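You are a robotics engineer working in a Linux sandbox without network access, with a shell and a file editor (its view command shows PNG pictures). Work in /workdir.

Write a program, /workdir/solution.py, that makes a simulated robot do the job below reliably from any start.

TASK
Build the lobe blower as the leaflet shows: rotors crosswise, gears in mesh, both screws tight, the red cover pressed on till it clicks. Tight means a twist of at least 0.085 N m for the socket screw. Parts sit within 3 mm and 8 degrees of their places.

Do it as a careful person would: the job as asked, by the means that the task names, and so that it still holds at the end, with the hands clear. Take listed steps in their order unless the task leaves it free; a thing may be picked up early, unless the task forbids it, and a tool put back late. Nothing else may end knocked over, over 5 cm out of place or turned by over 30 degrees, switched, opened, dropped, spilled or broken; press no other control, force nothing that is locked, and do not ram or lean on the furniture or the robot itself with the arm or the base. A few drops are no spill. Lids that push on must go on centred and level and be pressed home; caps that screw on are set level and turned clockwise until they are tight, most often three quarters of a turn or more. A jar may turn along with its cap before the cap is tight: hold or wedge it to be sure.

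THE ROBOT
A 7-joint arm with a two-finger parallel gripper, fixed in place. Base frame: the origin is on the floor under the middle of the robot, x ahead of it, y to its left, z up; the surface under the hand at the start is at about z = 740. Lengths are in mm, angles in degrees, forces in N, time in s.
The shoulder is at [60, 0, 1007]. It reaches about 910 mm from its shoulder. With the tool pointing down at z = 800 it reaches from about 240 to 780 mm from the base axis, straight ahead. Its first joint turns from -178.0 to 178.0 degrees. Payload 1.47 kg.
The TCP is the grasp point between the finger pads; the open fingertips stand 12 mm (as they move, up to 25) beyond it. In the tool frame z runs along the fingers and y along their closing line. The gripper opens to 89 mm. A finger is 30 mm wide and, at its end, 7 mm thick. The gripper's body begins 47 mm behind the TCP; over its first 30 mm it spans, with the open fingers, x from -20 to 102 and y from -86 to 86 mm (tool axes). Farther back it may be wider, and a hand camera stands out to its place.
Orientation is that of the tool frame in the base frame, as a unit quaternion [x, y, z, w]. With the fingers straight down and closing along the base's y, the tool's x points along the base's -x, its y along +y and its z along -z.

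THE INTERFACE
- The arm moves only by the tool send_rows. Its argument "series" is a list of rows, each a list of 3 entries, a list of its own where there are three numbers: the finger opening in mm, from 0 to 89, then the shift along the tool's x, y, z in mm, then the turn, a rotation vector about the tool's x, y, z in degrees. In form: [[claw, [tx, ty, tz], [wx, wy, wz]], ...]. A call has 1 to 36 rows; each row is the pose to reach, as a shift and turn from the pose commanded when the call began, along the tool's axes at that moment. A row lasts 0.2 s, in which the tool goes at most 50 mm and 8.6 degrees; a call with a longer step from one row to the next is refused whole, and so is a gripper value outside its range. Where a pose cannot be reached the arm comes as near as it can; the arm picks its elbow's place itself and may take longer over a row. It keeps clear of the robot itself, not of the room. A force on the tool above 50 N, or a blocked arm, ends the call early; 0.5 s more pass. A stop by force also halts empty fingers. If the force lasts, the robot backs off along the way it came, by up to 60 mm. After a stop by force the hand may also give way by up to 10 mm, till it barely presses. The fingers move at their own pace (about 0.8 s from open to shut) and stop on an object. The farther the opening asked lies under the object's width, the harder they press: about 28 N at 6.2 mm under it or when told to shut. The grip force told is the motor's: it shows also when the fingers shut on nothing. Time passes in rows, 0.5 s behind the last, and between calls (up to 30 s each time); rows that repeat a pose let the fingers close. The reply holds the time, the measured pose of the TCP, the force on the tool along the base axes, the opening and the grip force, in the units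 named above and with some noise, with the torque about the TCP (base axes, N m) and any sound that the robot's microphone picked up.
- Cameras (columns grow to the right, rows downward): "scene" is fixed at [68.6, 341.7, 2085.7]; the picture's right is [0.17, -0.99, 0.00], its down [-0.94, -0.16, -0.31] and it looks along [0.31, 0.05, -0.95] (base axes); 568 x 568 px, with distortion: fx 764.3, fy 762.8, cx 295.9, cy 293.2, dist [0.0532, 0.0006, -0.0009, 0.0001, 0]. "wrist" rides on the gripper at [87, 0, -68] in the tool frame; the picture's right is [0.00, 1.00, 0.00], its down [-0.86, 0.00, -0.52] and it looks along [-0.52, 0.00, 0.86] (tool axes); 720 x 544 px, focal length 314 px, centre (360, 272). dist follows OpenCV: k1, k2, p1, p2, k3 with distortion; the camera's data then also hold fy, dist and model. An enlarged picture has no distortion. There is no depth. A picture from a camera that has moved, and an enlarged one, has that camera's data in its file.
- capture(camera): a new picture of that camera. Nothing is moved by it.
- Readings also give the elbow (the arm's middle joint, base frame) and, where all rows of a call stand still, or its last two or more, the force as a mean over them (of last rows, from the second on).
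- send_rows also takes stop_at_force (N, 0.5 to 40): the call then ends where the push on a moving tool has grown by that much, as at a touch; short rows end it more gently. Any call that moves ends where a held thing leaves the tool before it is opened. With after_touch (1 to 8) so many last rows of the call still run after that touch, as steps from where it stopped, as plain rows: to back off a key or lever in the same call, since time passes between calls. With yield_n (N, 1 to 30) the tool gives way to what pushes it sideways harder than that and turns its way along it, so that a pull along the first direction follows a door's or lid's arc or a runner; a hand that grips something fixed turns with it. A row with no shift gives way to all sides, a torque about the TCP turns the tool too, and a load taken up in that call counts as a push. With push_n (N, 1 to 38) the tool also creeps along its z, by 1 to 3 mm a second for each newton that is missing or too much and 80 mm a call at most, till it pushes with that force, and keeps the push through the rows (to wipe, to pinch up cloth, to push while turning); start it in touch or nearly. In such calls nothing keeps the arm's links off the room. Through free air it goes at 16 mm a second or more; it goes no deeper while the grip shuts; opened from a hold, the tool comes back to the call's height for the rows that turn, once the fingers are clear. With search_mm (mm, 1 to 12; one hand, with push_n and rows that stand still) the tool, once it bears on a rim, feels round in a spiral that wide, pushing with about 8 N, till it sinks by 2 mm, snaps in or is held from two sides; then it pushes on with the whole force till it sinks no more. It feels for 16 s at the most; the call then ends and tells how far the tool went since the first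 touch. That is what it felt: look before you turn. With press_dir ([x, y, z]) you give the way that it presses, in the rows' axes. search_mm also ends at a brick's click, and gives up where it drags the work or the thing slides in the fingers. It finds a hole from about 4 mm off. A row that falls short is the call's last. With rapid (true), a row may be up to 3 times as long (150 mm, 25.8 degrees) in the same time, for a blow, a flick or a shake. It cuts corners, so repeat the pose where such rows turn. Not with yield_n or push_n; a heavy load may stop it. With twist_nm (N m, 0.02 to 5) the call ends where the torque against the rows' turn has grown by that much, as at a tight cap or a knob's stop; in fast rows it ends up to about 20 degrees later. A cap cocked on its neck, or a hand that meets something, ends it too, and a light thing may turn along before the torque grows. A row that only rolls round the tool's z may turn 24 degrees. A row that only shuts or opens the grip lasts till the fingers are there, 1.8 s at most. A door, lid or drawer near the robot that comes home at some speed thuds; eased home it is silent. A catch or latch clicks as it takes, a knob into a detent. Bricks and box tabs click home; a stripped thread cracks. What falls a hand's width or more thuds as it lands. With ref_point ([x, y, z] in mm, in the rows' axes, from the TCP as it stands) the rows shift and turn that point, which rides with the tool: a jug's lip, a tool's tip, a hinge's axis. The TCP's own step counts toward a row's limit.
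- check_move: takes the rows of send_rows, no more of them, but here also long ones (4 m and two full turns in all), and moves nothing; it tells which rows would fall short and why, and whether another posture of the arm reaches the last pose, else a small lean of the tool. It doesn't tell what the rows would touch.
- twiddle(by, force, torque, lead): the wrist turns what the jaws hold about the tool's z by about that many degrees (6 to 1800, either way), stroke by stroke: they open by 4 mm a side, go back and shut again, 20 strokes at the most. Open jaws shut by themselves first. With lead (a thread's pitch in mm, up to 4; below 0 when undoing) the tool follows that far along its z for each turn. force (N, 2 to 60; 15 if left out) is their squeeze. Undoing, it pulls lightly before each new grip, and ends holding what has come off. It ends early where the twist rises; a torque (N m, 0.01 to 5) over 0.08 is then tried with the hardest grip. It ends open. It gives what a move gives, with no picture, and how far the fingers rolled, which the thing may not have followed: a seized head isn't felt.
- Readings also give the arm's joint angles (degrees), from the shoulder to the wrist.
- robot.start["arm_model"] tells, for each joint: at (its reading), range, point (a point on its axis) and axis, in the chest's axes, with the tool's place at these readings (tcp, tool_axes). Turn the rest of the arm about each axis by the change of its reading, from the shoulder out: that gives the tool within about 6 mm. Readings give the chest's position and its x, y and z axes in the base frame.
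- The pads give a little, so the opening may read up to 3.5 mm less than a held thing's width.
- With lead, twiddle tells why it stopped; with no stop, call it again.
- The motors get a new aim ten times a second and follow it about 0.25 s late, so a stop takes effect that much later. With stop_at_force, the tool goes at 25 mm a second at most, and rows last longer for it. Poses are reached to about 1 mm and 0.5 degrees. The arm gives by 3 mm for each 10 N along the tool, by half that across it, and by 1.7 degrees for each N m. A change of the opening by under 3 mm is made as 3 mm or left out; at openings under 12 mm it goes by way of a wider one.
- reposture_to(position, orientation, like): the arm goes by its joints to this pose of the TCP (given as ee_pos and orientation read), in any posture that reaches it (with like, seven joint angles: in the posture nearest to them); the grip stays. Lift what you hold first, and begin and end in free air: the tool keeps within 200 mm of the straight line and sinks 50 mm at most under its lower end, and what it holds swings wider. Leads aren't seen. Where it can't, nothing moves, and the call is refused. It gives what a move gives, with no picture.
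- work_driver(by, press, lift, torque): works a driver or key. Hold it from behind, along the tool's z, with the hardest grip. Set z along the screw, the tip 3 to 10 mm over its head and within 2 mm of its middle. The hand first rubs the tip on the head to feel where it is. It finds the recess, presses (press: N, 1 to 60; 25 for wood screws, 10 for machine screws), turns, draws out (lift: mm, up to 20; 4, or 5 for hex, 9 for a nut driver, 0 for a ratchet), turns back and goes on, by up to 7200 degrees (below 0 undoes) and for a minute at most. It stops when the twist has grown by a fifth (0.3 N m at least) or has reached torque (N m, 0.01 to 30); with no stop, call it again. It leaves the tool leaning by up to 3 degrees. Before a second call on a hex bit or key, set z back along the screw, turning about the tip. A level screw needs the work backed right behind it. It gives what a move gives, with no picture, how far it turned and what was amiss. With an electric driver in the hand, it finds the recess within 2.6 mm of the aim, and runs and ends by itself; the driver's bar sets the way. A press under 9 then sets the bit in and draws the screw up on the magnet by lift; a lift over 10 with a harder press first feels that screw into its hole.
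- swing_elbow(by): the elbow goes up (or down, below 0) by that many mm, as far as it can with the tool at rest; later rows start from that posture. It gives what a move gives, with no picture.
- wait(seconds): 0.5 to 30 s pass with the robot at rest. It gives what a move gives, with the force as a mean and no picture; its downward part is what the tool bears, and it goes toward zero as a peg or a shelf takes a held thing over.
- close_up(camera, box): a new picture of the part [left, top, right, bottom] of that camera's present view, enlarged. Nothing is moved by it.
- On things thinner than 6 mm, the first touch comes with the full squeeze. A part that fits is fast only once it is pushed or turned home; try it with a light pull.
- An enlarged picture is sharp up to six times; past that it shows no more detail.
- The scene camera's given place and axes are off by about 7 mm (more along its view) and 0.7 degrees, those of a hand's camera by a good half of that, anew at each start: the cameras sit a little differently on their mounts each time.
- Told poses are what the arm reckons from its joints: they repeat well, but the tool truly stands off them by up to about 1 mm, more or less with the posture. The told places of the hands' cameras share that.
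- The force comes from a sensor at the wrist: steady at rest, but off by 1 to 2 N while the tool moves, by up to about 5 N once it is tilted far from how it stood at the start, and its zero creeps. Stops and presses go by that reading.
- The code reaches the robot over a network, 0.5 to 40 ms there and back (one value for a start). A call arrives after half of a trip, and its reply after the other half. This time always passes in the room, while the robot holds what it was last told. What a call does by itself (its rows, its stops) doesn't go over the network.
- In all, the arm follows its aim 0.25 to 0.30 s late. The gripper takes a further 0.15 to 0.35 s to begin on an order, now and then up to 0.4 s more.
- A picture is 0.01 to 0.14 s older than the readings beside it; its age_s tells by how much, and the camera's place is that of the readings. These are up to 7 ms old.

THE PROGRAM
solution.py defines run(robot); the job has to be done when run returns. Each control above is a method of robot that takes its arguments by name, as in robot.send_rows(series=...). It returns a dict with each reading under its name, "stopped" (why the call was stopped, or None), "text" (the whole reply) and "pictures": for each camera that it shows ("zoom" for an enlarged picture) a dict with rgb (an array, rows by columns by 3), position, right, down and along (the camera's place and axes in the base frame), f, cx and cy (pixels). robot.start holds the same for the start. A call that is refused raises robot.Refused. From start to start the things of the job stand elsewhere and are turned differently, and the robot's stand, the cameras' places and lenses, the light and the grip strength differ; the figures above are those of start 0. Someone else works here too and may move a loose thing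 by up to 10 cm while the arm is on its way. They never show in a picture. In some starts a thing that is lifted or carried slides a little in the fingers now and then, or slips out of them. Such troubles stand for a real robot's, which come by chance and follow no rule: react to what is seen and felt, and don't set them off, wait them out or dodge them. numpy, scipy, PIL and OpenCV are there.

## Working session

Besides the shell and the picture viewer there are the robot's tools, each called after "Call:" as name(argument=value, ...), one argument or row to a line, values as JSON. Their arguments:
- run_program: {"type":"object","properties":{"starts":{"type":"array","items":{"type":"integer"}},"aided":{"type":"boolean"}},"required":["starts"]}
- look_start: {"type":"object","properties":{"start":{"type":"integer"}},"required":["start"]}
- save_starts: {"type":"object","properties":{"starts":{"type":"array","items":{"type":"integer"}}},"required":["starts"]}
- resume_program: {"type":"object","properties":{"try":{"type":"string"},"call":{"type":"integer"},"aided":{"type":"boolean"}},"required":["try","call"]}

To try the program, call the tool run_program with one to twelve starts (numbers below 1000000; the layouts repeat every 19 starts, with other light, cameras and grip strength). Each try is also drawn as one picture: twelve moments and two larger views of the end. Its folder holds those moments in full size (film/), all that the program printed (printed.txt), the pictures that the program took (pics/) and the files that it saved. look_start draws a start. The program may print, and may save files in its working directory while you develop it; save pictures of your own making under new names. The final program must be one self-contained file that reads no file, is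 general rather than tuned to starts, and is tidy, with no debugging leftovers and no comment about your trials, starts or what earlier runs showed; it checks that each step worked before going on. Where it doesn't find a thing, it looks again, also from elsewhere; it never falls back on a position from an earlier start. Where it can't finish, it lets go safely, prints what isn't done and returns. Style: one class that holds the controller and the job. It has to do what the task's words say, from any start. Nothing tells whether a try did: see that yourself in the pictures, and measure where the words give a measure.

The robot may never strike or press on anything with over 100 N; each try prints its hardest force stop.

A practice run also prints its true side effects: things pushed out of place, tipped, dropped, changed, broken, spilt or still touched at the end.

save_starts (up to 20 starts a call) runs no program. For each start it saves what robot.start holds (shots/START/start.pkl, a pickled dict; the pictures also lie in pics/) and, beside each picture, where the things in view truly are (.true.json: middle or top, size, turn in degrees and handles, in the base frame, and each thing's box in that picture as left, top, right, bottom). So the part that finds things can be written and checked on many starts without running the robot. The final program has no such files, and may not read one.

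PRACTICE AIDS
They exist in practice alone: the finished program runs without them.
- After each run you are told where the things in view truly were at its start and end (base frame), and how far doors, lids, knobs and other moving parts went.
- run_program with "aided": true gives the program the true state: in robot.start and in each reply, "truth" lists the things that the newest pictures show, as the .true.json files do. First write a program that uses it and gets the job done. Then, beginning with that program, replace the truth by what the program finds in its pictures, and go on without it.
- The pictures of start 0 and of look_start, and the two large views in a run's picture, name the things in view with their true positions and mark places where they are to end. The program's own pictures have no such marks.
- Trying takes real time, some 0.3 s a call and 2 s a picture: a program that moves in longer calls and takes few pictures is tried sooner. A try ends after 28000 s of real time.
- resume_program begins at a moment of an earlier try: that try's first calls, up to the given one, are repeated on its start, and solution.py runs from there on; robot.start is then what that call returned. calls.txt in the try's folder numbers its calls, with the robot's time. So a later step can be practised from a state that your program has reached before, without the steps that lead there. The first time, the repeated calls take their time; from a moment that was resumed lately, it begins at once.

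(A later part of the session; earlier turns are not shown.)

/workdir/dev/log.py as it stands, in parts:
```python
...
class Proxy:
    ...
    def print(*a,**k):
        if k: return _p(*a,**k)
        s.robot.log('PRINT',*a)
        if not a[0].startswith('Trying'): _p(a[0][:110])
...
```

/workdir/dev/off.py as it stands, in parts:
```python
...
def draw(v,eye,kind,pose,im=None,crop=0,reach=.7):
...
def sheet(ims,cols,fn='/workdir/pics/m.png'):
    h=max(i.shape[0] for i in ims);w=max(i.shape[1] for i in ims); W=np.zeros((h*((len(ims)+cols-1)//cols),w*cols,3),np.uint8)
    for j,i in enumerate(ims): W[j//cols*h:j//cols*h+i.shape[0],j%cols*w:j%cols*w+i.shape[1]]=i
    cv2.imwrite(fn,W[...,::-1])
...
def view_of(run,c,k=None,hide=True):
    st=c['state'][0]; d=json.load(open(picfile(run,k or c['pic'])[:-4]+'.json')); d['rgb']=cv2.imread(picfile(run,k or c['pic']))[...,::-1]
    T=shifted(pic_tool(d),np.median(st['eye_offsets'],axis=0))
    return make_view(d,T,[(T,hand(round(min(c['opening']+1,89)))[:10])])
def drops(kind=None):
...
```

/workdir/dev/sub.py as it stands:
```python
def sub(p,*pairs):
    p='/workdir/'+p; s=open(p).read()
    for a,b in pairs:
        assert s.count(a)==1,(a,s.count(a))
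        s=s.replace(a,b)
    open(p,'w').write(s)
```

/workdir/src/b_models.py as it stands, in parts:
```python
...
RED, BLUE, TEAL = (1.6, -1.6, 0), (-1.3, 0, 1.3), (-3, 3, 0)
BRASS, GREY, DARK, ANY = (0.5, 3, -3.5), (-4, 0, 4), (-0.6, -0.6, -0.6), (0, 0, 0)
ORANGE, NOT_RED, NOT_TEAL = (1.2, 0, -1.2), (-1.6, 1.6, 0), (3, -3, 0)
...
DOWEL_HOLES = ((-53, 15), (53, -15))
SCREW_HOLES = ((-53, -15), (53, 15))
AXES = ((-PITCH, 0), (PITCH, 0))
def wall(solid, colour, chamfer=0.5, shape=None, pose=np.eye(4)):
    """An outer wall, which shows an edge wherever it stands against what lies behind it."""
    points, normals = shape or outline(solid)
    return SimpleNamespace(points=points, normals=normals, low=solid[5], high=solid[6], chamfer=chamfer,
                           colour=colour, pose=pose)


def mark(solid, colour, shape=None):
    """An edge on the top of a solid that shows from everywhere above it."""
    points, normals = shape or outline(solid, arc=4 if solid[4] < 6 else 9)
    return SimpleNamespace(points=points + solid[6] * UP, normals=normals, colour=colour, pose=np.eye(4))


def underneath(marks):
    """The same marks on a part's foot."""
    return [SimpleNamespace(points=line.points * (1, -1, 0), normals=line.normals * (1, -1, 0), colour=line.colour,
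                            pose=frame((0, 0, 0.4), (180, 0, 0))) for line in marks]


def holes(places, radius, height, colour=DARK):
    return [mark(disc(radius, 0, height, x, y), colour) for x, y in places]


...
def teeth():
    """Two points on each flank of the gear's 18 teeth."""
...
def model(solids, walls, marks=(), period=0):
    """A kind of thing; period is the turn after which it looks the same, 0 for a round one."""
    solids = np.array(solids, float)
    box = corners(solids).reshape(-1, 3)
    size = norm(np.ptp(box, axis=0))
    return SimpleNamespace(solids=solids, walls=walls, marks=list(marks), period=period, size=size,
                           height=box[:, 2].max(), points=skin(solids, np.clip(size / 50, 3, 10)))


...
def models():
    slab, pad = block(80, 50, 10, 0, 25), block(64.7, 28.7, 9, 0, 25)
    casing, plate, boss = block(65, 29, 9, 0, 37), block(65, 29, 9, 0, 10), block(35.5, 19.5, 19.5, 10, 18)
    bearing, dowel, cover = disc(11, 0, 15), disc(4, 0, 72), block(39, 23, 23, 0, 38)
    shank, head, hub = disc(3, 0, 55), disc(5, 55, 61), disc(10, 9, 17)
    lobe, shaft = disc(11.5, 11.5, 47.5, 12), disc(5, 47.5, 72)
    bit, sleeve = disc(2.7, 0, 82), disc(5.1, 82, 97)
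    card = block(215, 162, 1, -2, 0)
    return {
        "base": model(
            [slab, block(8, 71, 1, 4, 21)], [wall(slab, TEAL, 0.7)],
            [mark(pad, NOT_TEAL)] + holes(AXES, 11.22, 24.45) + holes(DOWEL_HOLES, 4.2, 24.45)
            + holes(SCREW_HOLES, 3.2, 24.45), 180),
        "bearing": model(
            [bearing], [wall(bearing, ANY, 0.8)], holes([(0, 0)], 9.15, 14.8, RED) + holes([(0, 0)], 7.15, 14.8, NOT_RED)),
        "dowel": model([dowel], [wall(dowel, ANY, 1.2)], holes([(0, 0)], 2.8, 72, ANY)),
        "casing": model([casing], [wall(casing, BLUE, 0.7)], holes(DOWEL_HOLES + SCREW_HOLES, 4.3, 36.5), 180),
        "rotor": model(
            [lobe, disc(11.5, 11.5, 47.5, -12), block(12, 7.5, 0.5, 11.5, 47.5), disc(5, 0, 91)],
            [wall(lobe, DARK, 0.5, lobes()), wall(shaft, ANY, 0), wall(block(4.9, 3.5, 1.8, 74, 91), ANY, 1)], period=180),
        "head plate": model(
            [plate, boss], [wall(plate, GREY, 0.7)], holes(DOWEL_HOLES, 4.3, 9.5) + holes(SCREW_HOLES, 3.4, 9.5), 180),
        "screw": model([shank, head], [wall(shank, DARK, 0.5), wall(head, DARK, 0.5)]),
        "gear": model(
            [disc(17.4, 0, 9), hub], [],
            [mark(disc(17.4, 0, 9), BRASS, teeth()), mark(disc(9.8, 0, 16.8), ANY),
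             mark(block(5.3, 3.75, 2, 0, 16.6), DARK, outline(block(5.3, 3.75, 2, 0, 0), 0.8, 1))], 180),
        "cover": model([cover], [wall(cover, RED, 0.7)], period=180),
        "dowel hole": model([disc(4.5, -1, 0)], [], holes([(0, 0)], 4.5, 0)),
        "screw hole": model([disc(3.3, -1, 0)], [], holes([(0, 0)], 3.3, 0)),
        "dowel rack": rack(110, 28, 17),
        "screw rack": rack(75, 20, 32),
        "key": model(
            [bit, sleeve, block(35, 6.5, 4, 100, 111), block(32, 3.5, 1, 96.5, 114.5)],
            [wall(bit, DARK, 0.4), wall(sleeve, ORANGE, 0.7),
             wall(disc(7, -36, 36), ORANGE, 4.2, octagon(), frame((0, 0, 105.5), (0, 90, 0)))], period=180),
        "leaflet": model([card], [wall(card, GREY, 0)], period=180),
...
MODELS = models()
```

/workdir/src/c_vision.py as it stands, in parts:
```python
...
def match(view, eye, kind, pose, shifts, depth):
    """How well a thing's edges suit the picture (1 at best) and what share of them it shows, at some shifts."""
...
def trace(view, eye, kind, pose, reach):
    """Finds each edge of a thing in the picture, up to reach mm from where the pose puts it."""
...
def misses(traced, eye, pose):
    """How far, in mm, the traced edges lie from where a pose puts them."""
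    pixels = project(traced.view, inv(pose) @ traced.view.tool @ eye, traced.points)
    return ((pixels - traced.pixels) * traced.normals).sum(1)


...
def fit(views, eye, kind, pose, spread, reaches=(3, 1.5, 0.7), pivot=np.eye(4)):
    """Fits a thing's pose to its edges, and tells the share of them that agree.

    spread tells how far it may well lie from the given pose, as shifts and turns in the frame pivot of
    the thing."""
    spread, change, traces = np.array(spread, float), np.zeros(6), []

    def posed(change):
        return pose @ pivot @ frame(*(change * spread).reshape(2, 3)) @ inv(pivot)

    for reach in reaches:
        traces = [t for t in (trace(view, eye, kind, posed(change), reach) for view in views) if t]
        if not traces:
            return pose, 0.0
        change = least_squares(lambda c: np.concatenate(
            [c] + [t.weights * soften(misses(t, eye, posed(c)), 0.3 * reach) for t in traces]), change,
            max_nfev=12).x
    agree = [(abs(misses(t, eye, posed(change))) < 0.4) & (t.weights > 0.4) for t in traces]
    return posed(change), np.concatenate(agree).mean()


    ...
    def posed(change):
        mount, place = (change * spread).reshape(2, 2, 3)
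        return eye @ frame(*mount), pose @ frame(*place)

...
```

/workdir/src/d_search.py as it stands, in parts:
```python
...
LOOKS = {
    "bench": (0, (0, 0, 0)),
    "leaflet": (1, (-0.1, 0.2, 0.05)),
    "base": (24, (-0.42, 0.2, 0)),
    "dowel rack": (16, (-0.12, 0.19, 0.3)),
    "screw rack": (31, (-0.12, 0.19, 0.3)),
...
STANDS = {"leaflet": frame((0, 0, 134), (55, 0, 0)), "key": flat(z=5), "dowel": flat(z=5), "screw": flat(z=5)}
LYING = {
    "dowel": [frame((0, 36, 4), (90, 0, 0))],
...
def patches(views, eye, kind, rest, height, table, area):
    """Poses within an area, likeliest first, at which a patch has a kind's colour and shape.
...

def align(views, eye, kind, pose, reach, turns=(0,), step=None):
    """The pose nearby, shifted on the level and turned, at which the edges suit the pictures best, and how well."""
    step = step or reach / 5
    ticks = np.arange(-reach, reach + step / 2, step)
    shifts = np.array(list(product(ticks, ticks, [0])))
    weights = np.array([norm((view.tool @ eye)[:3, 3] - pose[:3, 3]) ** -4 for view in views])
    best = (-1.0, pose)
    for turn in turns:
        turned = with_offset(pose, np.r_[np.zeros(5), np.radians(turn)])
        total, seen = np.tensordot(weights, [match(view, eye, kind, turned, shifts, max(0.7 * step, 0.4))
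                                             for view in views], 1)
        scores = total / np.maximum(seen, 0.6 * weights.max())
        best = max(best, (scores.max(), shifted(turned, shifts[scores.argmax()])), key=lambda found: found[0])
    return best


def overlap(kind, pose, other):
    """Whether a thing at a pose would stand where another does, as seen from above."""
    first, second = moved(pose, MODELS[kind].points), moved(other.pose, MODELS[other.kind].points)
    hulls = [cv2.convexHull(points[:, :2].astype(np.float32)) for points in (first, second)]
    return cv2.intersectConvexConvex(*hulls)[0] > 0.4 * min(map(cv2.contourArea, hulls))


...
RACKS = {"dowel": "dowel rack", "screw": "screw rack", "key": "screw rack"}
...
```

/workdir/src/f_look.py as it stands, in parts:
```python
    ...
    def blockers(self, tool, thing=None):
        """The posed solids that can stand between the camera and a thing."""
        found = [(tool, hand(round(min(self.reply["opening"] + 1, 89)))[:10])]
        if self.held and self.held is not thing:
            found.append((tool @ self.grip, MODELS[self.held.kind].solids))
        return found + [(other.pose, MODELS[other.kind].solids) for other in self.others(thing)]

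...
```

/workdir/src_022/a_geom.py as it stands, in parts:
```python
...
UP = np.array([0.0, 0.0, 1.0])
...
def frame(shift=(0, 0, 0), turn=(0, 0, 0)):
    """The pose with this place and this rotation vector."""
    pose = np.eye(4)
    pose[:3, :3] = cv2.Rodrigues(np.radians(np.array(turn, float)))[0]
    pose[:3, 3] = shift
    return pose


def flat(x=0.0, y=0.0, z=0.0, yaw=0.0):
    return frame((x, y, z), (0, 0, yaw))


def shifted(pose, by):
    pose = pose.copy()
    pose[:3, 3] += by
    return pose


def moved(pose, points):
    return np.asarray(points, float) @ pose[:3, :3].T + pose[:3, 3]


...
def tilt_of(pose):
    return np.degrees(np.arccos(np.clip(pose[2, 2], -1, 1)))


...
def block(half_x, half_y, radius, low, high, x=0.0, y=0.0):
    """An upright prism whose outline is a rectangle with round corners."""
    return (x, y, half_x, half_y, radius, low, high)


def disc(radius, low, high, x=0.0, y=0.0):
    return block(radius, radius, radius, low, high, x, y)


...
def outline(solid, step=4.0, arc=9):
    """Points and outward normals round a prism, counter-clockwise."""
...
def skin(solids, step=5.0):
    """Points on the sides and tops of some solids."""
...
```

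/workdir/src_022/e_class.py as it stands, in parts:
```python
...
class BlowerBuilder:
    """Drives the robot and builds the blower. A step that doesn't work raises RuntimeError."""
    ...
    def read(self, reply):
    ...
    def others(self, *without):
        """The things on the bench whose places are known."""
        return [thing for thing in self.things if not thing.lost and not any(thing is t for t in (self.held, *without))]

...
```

View /workdir/pics/m.png

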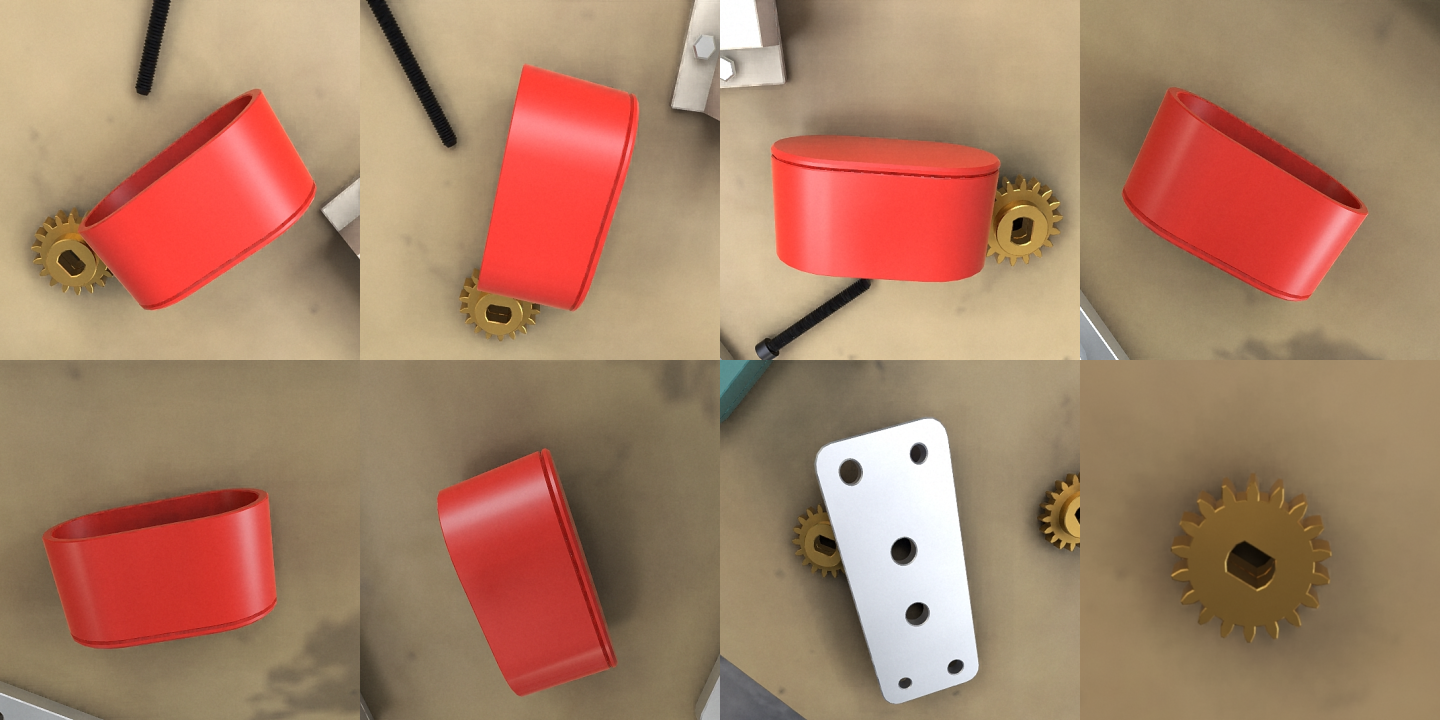

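```bash
cd /workdir; python3 - <<'E'
exec(open('dev/sub.py').read())
sub('src/b_models.py',
('''    return SimpleNamespace(solids=solids, walls=walls, marks=list(marks), period=period, size=size,
                           height=box[:, 2].max(), points=skin(solids, np.clip(size / 50, 3, 10)))
''','''    points = skin(solids, np.clip(size / 50, 3, 10))
    return SimpleNamespace(solids=solids, walls=walls, marks=list(marks), period=period, size=size,
                           height=box[:, 2].max(), points=points, middle=np.median(points[:, 2]) * UP)
'''),
('''    card = block(215, 162, 1, -2, 0)
''','''    card = block(215, 162, 1, -2, 0)
    seal = holes([(0, 0)], 9.15, 14.8, RED) + holes([(0, 0)], 7.15, 14.8, NOT_RED)
    casing_holes = holes(DOWEL_HOLES + SCREW_HOLES, 4.3, 36.5)
    plate_holes = holes(DOWEL_HOLES, 4.3, 9.5) + holes(SCREW_HOLES, 3.4, 9.5)
    bore = block(5.3, 3.75, 2, 0, 16.6)
    gear_face = [mark(disc(17.4, 0, 9), BRASS, teeth()), mark(bore, DARK, outline(bore, 0.8, 1))]
'''),
('''        "bearing": model(
            [bearing], [wall(bearing, ANY, 0.8)], holes([(0, 0)], 9.15, 14.8, RED) + holes([(0, 0)], 7.15, 14.8, NOT_RED)),
''','''        "bearing": model([bearing], [wall(bearing, ANY, 0.8)], seal + underneath(seal)),
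'''),
('''holes(DOWEL_HOLES + SCREW_HOLES, 4.3, 36.5), 180),''','''casing_holes + underneath(casing_holes), 180),'''),
('''            [plate, boss], [wall(plate, GREY, 0.7)], holes(DOWEL_HOLES, 4.3, 9.5) + holes(SCREW_HOLES, 3.4, 9.5), 180),
''','''            [plate, boss], [wall(plate, GREY, 0.7)], plate_holes + underneath(plate_holes + holes(AXES, 5.6, 0)), 180),
'''),
('''            [disc(17.4, 0, 9), hub], [],
            [mark(disc(17.4, 0, 9), BRASS, teeth()), mark(disc(9.8, 0, 16.8), ANY),
             mark(block(5.3, 3.75, 2, 0, 16.6), DARK, outline(block(5.3, 3.75, 2, 0, 0), 0.8, 1))], 180),
        "cover": model([cover], [wall(cover, RED, 0.7)], period=180),
''','''            [disc(17.4, 0, 9), hub], [], gear_face + underneath(gear_face) + [mark(disc(9.8, 0, 16.8), ANY)], 180),
        "gear blank": model([disc(16, 0, 9), hub], [wall(disc(16, 0, 9), BRASS), wall(hub, BRASS)]),
        "cover": model([cover], [wall(cover, RED, 0.7)], underneath([mark(block(36.5, 20.5, 20.5, 0, 0), DARK)]), 180),
'''))
sub('src/c_vision.py',
('''    agree = [(abs(misses(t, eye, posed(change))) < 0.4) & (t.weights > 0.4) for t in traces]
    return posed(change), np.concatenate(agree).mean()
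''','''    return posed(change), agreeing(traces, eye, posed(change)).mean()


def agreeing(traces, eye, pose):
    """Which of the traced edges show where a pose puts them."""
    return np.concatenate([(abs(misses(t, eye, pose)) < 0.4) & (t.weights > 0.4) for t in traces if t] or [[False]])
'''))
s=open('src/d_search.py').read()
i=s.index('LYING = {'); j=s.index('BENCH = ')
s=s[:i]+'''# The turns about its x axis in which a part that fell comes to rest.
RESTS = {"bearing": (0, 90), "dowel": (0, 90), "casing": (0, 90), "rotor": (0, 90), "head plate": (0, 180),
         "screw": (0, 88, 180), "gear": (0, 90, 135, 180), "cover": (0, 90, 180), "key": (0, 88, 180)}
'''+s[j:]
i=s.index('def align('); j=s.index('def overlap(')
s=s[:i]+'''def resting(kind, turn):
    """The pose of a thing that is turned by a rotation vector and lies with its middle over the origin."""
    pose = frame(turn=turn) @ frame(-MODELS[kind].middle)
    return shifted(pose, -moved(pose, MODELS[kind].points)[:, 2].min() * UP)


def middle_of(kind, pose):
    return moved(pose, MODELS[kind].middle)


def align(views, eye, kind, pose, reach, turns=(0,), step=None, axis=UP, rises=(0,)):
    """The pose nearby, shifted and turned about an axis, at which the edges suit the pictures best, and how well."""
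    step = step or reach / 5
    ticks = np.arange(-reach, reach + step / 2, step)
    shifts, pivot = np.array(list(product(ticks, ticks, rises))), frame(middle_of(kind, pose))
    weights = np.array([norm((view.tool @ eye)[:3, 3] - pose[:3, 3]) ** -4 for view in views])
    best = (-1.0, pose)
    for turn in turns:
        turned = pivot @ frame(turn=turn * axis) @ inv(pivot) @ pose
        total, seen = np.tensordot(weights, [match(view, eye, kind, turned, shifts, max(0.7 * step, 0.4))
                                             for view in views], 1)
        scores = total / np.maximum(seen, 0.6 * weights.max())
        best = max(best, (scores.max(), shifted(turned, shifts[scores.argmax()])), key=lambda found: found[0])
    return best


def home_in(views, eye, kind, pose, shares):
    """Like align, but for a thing that may lie higher or lean; the search narrows by these shares of its full width."""
    shape = "gear blank" if kind == "gear" else kind
    reach = np.clip(MODELS[kind].size / 7, 9, 18)
    for share, axis in product(shares, range(3 if MODELS[shape].period else 2)):
        score, pose = align(views, eye, shape, pose, reach * share, np.arange(-2, 3) * 10 * share, reach * share / 3,
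                            pose[:3, axis], np.arange(-3, 4) * reach * share / 3)
    return score, pose


def strays(views, eye, kind, table, area, others):
    """Where a part that fell or was moved may be within an area, however it lies, best first."""
    views, found = [SimpleNamespace(**{**vars(view), "hidden": view.hidden[:1]}) for view in views], []
    alike = [other for other in others if other.kind in (kind, "leaflet")]
    for turn, rise in product(RESTS[kind], (0, 24)):
        rest = resting(kind, (turn, 0, 0))
        height = LOOKS[kind][0] if turn == 0 else middle_of(kind, rest)[2]
        free = ((likely, pose) for likely, pose in patches(views, eye, kind, rest, height, table + rise, area)
                if not any(overlap(kind, pose, other) for other in (alike if rise else others) if other.kind != RACKS.get(kind)))
        for likely, pose in islice(free, 3):
            score, pose = home_in(views, eye, kind, pose, (1, 0.5))
            if middle_of(kind, pose)[2] > table - 3 and not any(overlap(kind, pose, other) for other in alike):
                found.append(SimpleNamespace(kind=kind, pose=pose, merit=score * likely ** 0.25))
    return sorted(found, key=lambda stray: -stray.merit)


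def make_out(views, eye, kind, pose):
    """Fits a part that lies somehow near a pose; tells the weight of the evidence and the share of its edges that agree."""
    open_views = [SimpleNamespace(**{**vars(view), "hidden": view.hidden[:1]}) for view in views]
    pose = home_in(open_views, eye, kind, pose, (0.6, 0.35, 0.2))[1]
    if kind == "gear":
        pose = align(open_views, eye, kind, pose, 1, range(0, 180, 4), 0.5, pose[:3, 2])[1]
    pose = fit(views, eye, kind, pose, (3, 3, 3, 4, 4, 4), (2.5, 1.2, 0.7), frame(MODELS[kind].middle))[0]
    agree = agreeing([trace(view, eye, kind, pose, 0.7) for view in views], eye, pose)
    return SimpleNamespace(pose=pose, evidence=(agree - 0.5).sum(), agree=agree.mean())


'''+s[j:]
open('src/d_search.py','w').write(s)
E
cat > dev/f1.py <<'E'
import os; os.environ['OMP_NUM_THREADS']='1'; os.environ['OPENBLAS_NUM_THREADS']='1'
exec(open('dev/off.py').read()); cv2.setNumThreads(1)
exec(compile(''.join(open(f).read() for f in sorted(glob.glob('src/[e-g]_*.py'))),'cls','exec'))
def setup(d):
    b=BlowerBuilder.__new__(BlowerBuilder); b.__dict__.update(d['state']); b.reply={'opening':89}; c=dict(state=[d['state']],opening=88)
    def V(ks):
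        L=[view_of(d['run'],c,k) for k in ks]
        for v in L: v.hidden=b.blockers(v.tool)
        return L
    return b,V(d['wide']),V(d['close'])
def up(p): return tilt_of(p)
if __name__=='__main__':
  for d in drops(sys.argv[1:]):
    b,W,C=setup(d); k=d['kind']; t=time.process_time(); area=[(c-200,c+200) for c in d['place'][:2]]
    S=strays(W,b.eye,k,b.table,area,b.others()); t1=time.process_time()-t
    c=np.array(d['true']['centre']) if d['true'] else d['centre']; mid=lambda p: moved(p,(0,0,MODELS[k].height/2)) if k!='key' else moved(p,(0,0,100))
    near=[i for i,s in enumerate(S) if norm((mid(s.pose)-c)[:2])<20+MODELS[k].size/10]
    places=[]
    for s in S[:near[0] if near else 99]:
        if all(norm(mid(s.pose)-p)>30 for p in places): places.append(mid(s.pose))
    R=sorted((make_out(C,b.eye,k,S[i].pose) for i in near[:6]),key=lambda r:-r.evidence)
    print(k,d['run'][9:],'true tilt',d['true'] and d['true']['tilt'],'rank',len(places) if near else None,'merit %.2f/%.2f'%(S[near[0]].merit if near else 0,max([s.merit for i,s in enumerate(S) if i not in near]+[0])),
      '|',' '.join('%.0f:%.0f(%.2f)'%(up(r.pose),r.evidence,r.agree) for r in R[:4]),'| err',(mid(R[0].pose)-c).round(0) if R else '','cpu %.0f %.0f'%(t1,time.process_time()-t-t1),flush=True)
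E
(timeout 560 python3 dev/f1.py gear cover dowel > /tmp/a.txt 2>&1 & timeout 560 python3 dev/f1.py "head plate" casing screw > /tmp/b.txt 2>&1; wait; cat /tmp/a.txt /tmp/b.txt | sed 's/  */ /g'| cut -c1-170)
```

```text
cover 0 true tilt 23 rank 0 merit 0.82/0.00 | 23:96(0.95) 23:96(0.95) 157:23(0.56) 157:23(0.56) | err [-0. -0. 0.] cpu 4 5
gear 0 true tilt 0 rank 0 merit 0.61/0.24 | 177:82(0.77) 177:81(0.77) 167:-10(0.47) 168:-15(0.45) | err [ 1. -1. -7.] cpu 5 5
dowel 0 true tilt 90 rank 1 merit 0.72/0.75 | 91:45(0.67) 90:35(0.63) 38:-8(0.47) | err [ 1. -0. -1.] cpu 4 2
gear 1 true tilt 0 rank 0 merit 0.50/0.31 | 179:66(0.72) 157:-3(0.49) 166:-15(0.45) 156:-20(0.43) | err [-0. -0. -7.] cpu 5 5
gear 12 true tilt 0 rank 0 merit 0.50/0.36 | 179:52(0.67) 179:48(0.66) 157:-14(0.45) 156:-19(0.44) | err [ 1. -0. -7.] cpu 6 5
dowel 12 true tilt 90 rank 0 merit 0.75/0.73 | 89:31(0.62) 89:29(0.61) 13:-21(0.43) | err [-0. -2. -2.] cpu 4 2
cover 12 true tilt 90 rank 0 merit 0.62/0.00 | 91:109(0.97) 89:109(0.97) 89:109(0.97) 17:-42(0.30) | err [0. 0. 0.] cpu 4 4
gear 13 true tilt 0 rank 0 merit 0.51/0.24 | 179:76(0.75) 178:75(0.75) 179:74(0.75) 179:69(0.73) | err [-1. 1. -7.] cpu 5 5
dowel 13 true tilt 90 rank 5 merit 0.62/0.69 | 81:51(0.69) 90:-25(0.41) | err [-1. 0. -4.] cpu 4 1
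dowel 2 true tilt 111 rank 0 merit 0.69/0.50 | 111:93(0.85) 39:-26(0.38) | err [ 0. 0. -0.] cpu 4 1
cover 2 true tilt 90 rank 0 merit 0.82/0.00 | 90:115(0.98) 90:115(0.98) 90:115(0.98) 90:115(0.98) | err [-0. 1. 0.] cpu 6 5
gear 2 true tilt 0 rank 0 merit 0.55/0.31 | 1:138(0.84) 2:87(0.71) 179:61(0.70) 180:41(0.64) | err [0. 1. 1.] cpu 6 5
dowel 3 true tilt 0 rank 1 merit 0.53/0.58 | 0:61(0.70) 88:-10(0.46) | err [ 0. -0. -0.] cpu 4 1
gear 3 true tilt 180 rank 0 merit 0.47/0.23 | 179:136(0.95) 179:132(0.94) 180:96(0.82) 174:77(0.76) | err [ 1. -0. 1.] cpu 5 5
cover 3 true tilt 0 rank 0 merit 0.78/0.00 | 1:90(0.88) 1:86(0.86) 179:12(0.53) 62:-54(0.28) | err [ 1. 0. -1.] cpu 4 5
cover 4 true tilt 90 rank 0 merit 0.87/0.00 | 90:98(0.91) 90:98(0.91) 90:98(0.91) 90:98(0.91) | err [-0. 1. 0.] cpu 4 4
dowel 4 true tilt 90 rank 0 merit 0.73/0.59 | 84:-32(0.38) | err [-1. -1. 1.] cpu 4 1
gear 4 true tilt 0 rank 0 merit 0.54/0.24 | 179:68(0.73) 179:64(0.71) 179:59(0.70) 179:57(0.69) | err [ 0. 0. -8.] cpu 5 5
cover 5 true tilt 90 rank 0 merit 0.91/0.00 | 90:115(0.99) 90:115(0.99) 90:115(0.99) 90:115(0.99) | err [-0. 0. 1.] cpu 4 5
dowel 5 true tilt 90 rank 0 merit 0.78/0.66 | 93:-66(0.25) 92:-71(0.23) | err [-0. -1. -0.] cpu 4 1
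gear 5 true tilt 0 rank 0 merit 0.45/0.28 | 178:74(0.75) 176:64(0.71) 179:61(0.70) 156:-11(0.46) | err [-0. -0. -7.] cpu 6 5
gear 7 true tilt 10 rank 0 merit 0.56/0.31 | 158:-20(0.43) 173:-23(0.42) 160:-34(0.39) 150:-38(0.37) | err [-2. 1. -7.] cpu 5 5
dowel 7 true tilt 69 rank 0 merit 0.72/0.64 | 68:117(0.92) 77:60(0.80) | err [-0. -0. -1.] cpu 5 1
cover 7 true tilt 0 rank 0 merit 0.89/0.00 | 0:104(0.93) 0:104(0.93) 180:21(0.55) 180:21(0.55) | err [ 0. 1. -0.] cpu 4 5
dowel 8 true tilt 90 rank 1 merit 0.67/0.68 | 90:95(0.86) 90:95(0.86) 93:74(0.78) | err [-0. 0. -1.] cpu 5 2
gear 8 true tilt 0 rank 0 merit 0.50/0.33 | 179:66(0.72) 178:65(0.72) 166:-19(0.44) 151:-30(0.40) | err [-0. 0. -7.] cpu 5 5
cover 8 true tilt 0 rank 0 merit 0.92/0.00 | 1:90(0.88) 1:90(0.88) 179:13(0.53) 179:12(0.53) | err [-0. -0. 0.] cpu 4 5
head plate 0 true tilt 0 rank 0 merit 0.79/0.34 | 0:179(0.83) 0:179(0.83) 179:41(0.56) 179:41(0.56) | err [ 0. -0. 0.] cpu 10 9
casing 0 true tilt 90 rank 0 merit 0.84/0.19 | 90:188(0.98) 90:188(0.98) 3:-153(0.22) 12:-193(0.15) | err [-0. 0. 0.] cpu 5 4
screw 0 true tilt 87 rank 4 merit 0.44/0.81 | 87:52(0.65) 26:-35(0.33) 153:-70(0.30) | err [ 0. -0. -0.] cpu 8 2
screw 12 true tilt 87 rank 2 merit 0.33/0.54 | 169:-47(0.36) | err [ 5. 19. 12.] cpu 8 1
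head plate 12 true tilt 167 rank 0 merit 0.74/0.41 | 167:254(0.90) 167:254(0.90) 167:254(0.90) 13:89(0.67) | err [-0. -0. -0.] cpu 8 6
screw 13 true tilt 87 rank 3 merit 0.38/0.47 | 113:-11(0.47) | err [-1. -4. -3.] cpu 8 1
head plate 13 true tilt 0 rank 0 merit 0.86/0.33 | 0:191(0.85) 0:191(0.85) 178:37(0.56) 178:36(0.56) | err [-0. 1. -0.] cpu 9 8
casing 13 true tilt 8 rank 0 merit 0.79/0.27 | 7:293(0.98) 7:292(0.98) 64:-79(0.37) | err [-1. 1. -0.] cpu 7 3
head plate 2 true tilt 0 rank 0 merit 0.84/0.37 | 0:227(0.91) 0:227(0.91) 180:62(0.60) 180:61(0.59) | err [ 1. 0. -0.] cpu 9 8
screw 2 true tilt 87 rank 3 merit 0.41/0.77 | 99:20(0.56) | err [ 0. 1. -1.] cpu 8 1
head plate 3 true tilt 9 rank 0 merit 0.84/0.29 | 9:240(0.93) 171:92(0.64) 171:91(0.64) 171:91(0.64) | err [ 0. -0. -0.] cpu 9 7
screw 3 true tilt 88 rank 1 merit 0.50/0.59 | 86:44(0.63) 86:42(0.63) | err [ 0. -0. -0.] cpu 8 2
casing 3 true tilt 26 rank 0 merit 0.74/0.24 | 26:262(0.93) 26:262(0.93) 37:-63(0.40) 88:-126(0.22) | err [ 0. -1. -0.] cpu 6 7
casing 4 true tilt 90 rank 0 merit 0.95/0.20 | 90:187(0.95) 90:187(0.95) 2:-180(0.20) 3:-186(0.19) | err [-0. 0. -1.] cpu 4 4
screw 4 true tilt 87 rank 0 merit 0.60/0.34 | 86:80(0.75) 86:80(0.75) 36:-20(0.43) 152:-22(0.43) | err [ 0. -0. -1.] cpu 8 5
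head plate 4 true tilt 32 rank 0 merit 0.62/0.29 | 31:192(0.84) 31:192(0.84) 149:35(0.55) 149:34(0.55) | err [ 0. -0. -0.] cpu 10 6
head plate 5 true tilt 0 rank 0 merit 0.83/0.31 | 0:261(0.99) 0:261(0.99) 180:120(0.69) 180:120(0.69) | err [-0. -0. 0.] cpu 10 9
casing 5 true tilt 26 rank 0 merit 0.76/0.25 | 26:242(0.94) 36:-46(0.41) 92:-123(0.19) | err [0. 0. 0.] cpu 4 4
screw 5 true tilt 87 rank 0 merit 0.46/0.43 | 87:50(0.66) 102:2(0.51) 165:-25(0.40) | err [ 0. -1. -0.] cpu 8 2
screw 7 true tilt 87 rank 0 merit 0.39/0.36 | 95:8(0.52) | err [-0. 0. -1.] cpu 8 1
head plate 7 true tilt 17 rank 0 merit 0.55/0.34 | 17:150(0.77) 17:150(0.77) 163:8(0.51) | err [ 0. 0. -1.] cpu 10 4
casing 7 true tilt 0 rank 0 merit 0.77/0.29 | 0:300(0.99) 0:300(0.99) 73:-55(0.38) 107:-56(0.38) | err [ 0. 0. -0.] cpu 9 7
screw 8 true tilt 87 rank 0 merit 0.48/0.47 | 87:62(0.72) 165:-63(0.32) 18:-66(0.27) | err [ 0. 0. -1.] cpu 8 2
casing 8 true tilt 0 rank 0 merit 0.67/0.23 | 0:266(0.93) 0:263(0.93) 0:262(0.93) 2:204(0.83) | err [-0. -0. 0.] cpu 8 6
head plate 8 true tilt 9 rank 0 merit 0.87/0.31 | 9:231(0.92) 9:231(0.92) 171:91(0.64) 171:91(0.64) | err [ 0. -0. -1.] cpu 10 9
```

```bash
cd /workdir; cat > dev/f2.py <<'E'
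import sys; A=sys.argv[1:]; __name__='x'
exec(open('dev/f1.py').read()); ims=[]
for a in A:
    k,r=a.split(':'); d=[d for d in drops([k]) if d['run']=='023_start'+r][0]; b,W,C=setup(d); t=d['true']
    best=None
    for yaw in range(0,360,6):
        p=flat(*t['centre'][:2],b.table,yaw)@resting(k,(88 if k=='screw' else 90,0,0)); p=shifted(p,(np.array(t['centre'])-moved(p,(0,0,MODELS[k].height/2)))*(1,1,0))
        s,p=align(C,b.eye,k,p,2,step=1)
        if best is None or s>best[0]: best=(s,p)
    p,a=fit(C,b.eye,k,best[1],(2,2,.2,1,1,3),pivot=inv(best[1])@flat(*middle_of(k,best[1]))); print(k,r,round(a,2))
    ims+=[draw(v,b.eye,k,p,crop=330) for v in C[:2]]
sheet(ims,4)
E
python3 dev/f2.py dowel:4 dowel:5 dowel:12 screw:12 screw:2 screw:13
```

```text
dowel 4 0.56
dowel 5 0.49
dowel 12 0.52
screw 12 0.78
screw 2 0.77
screw 13 0.7
```

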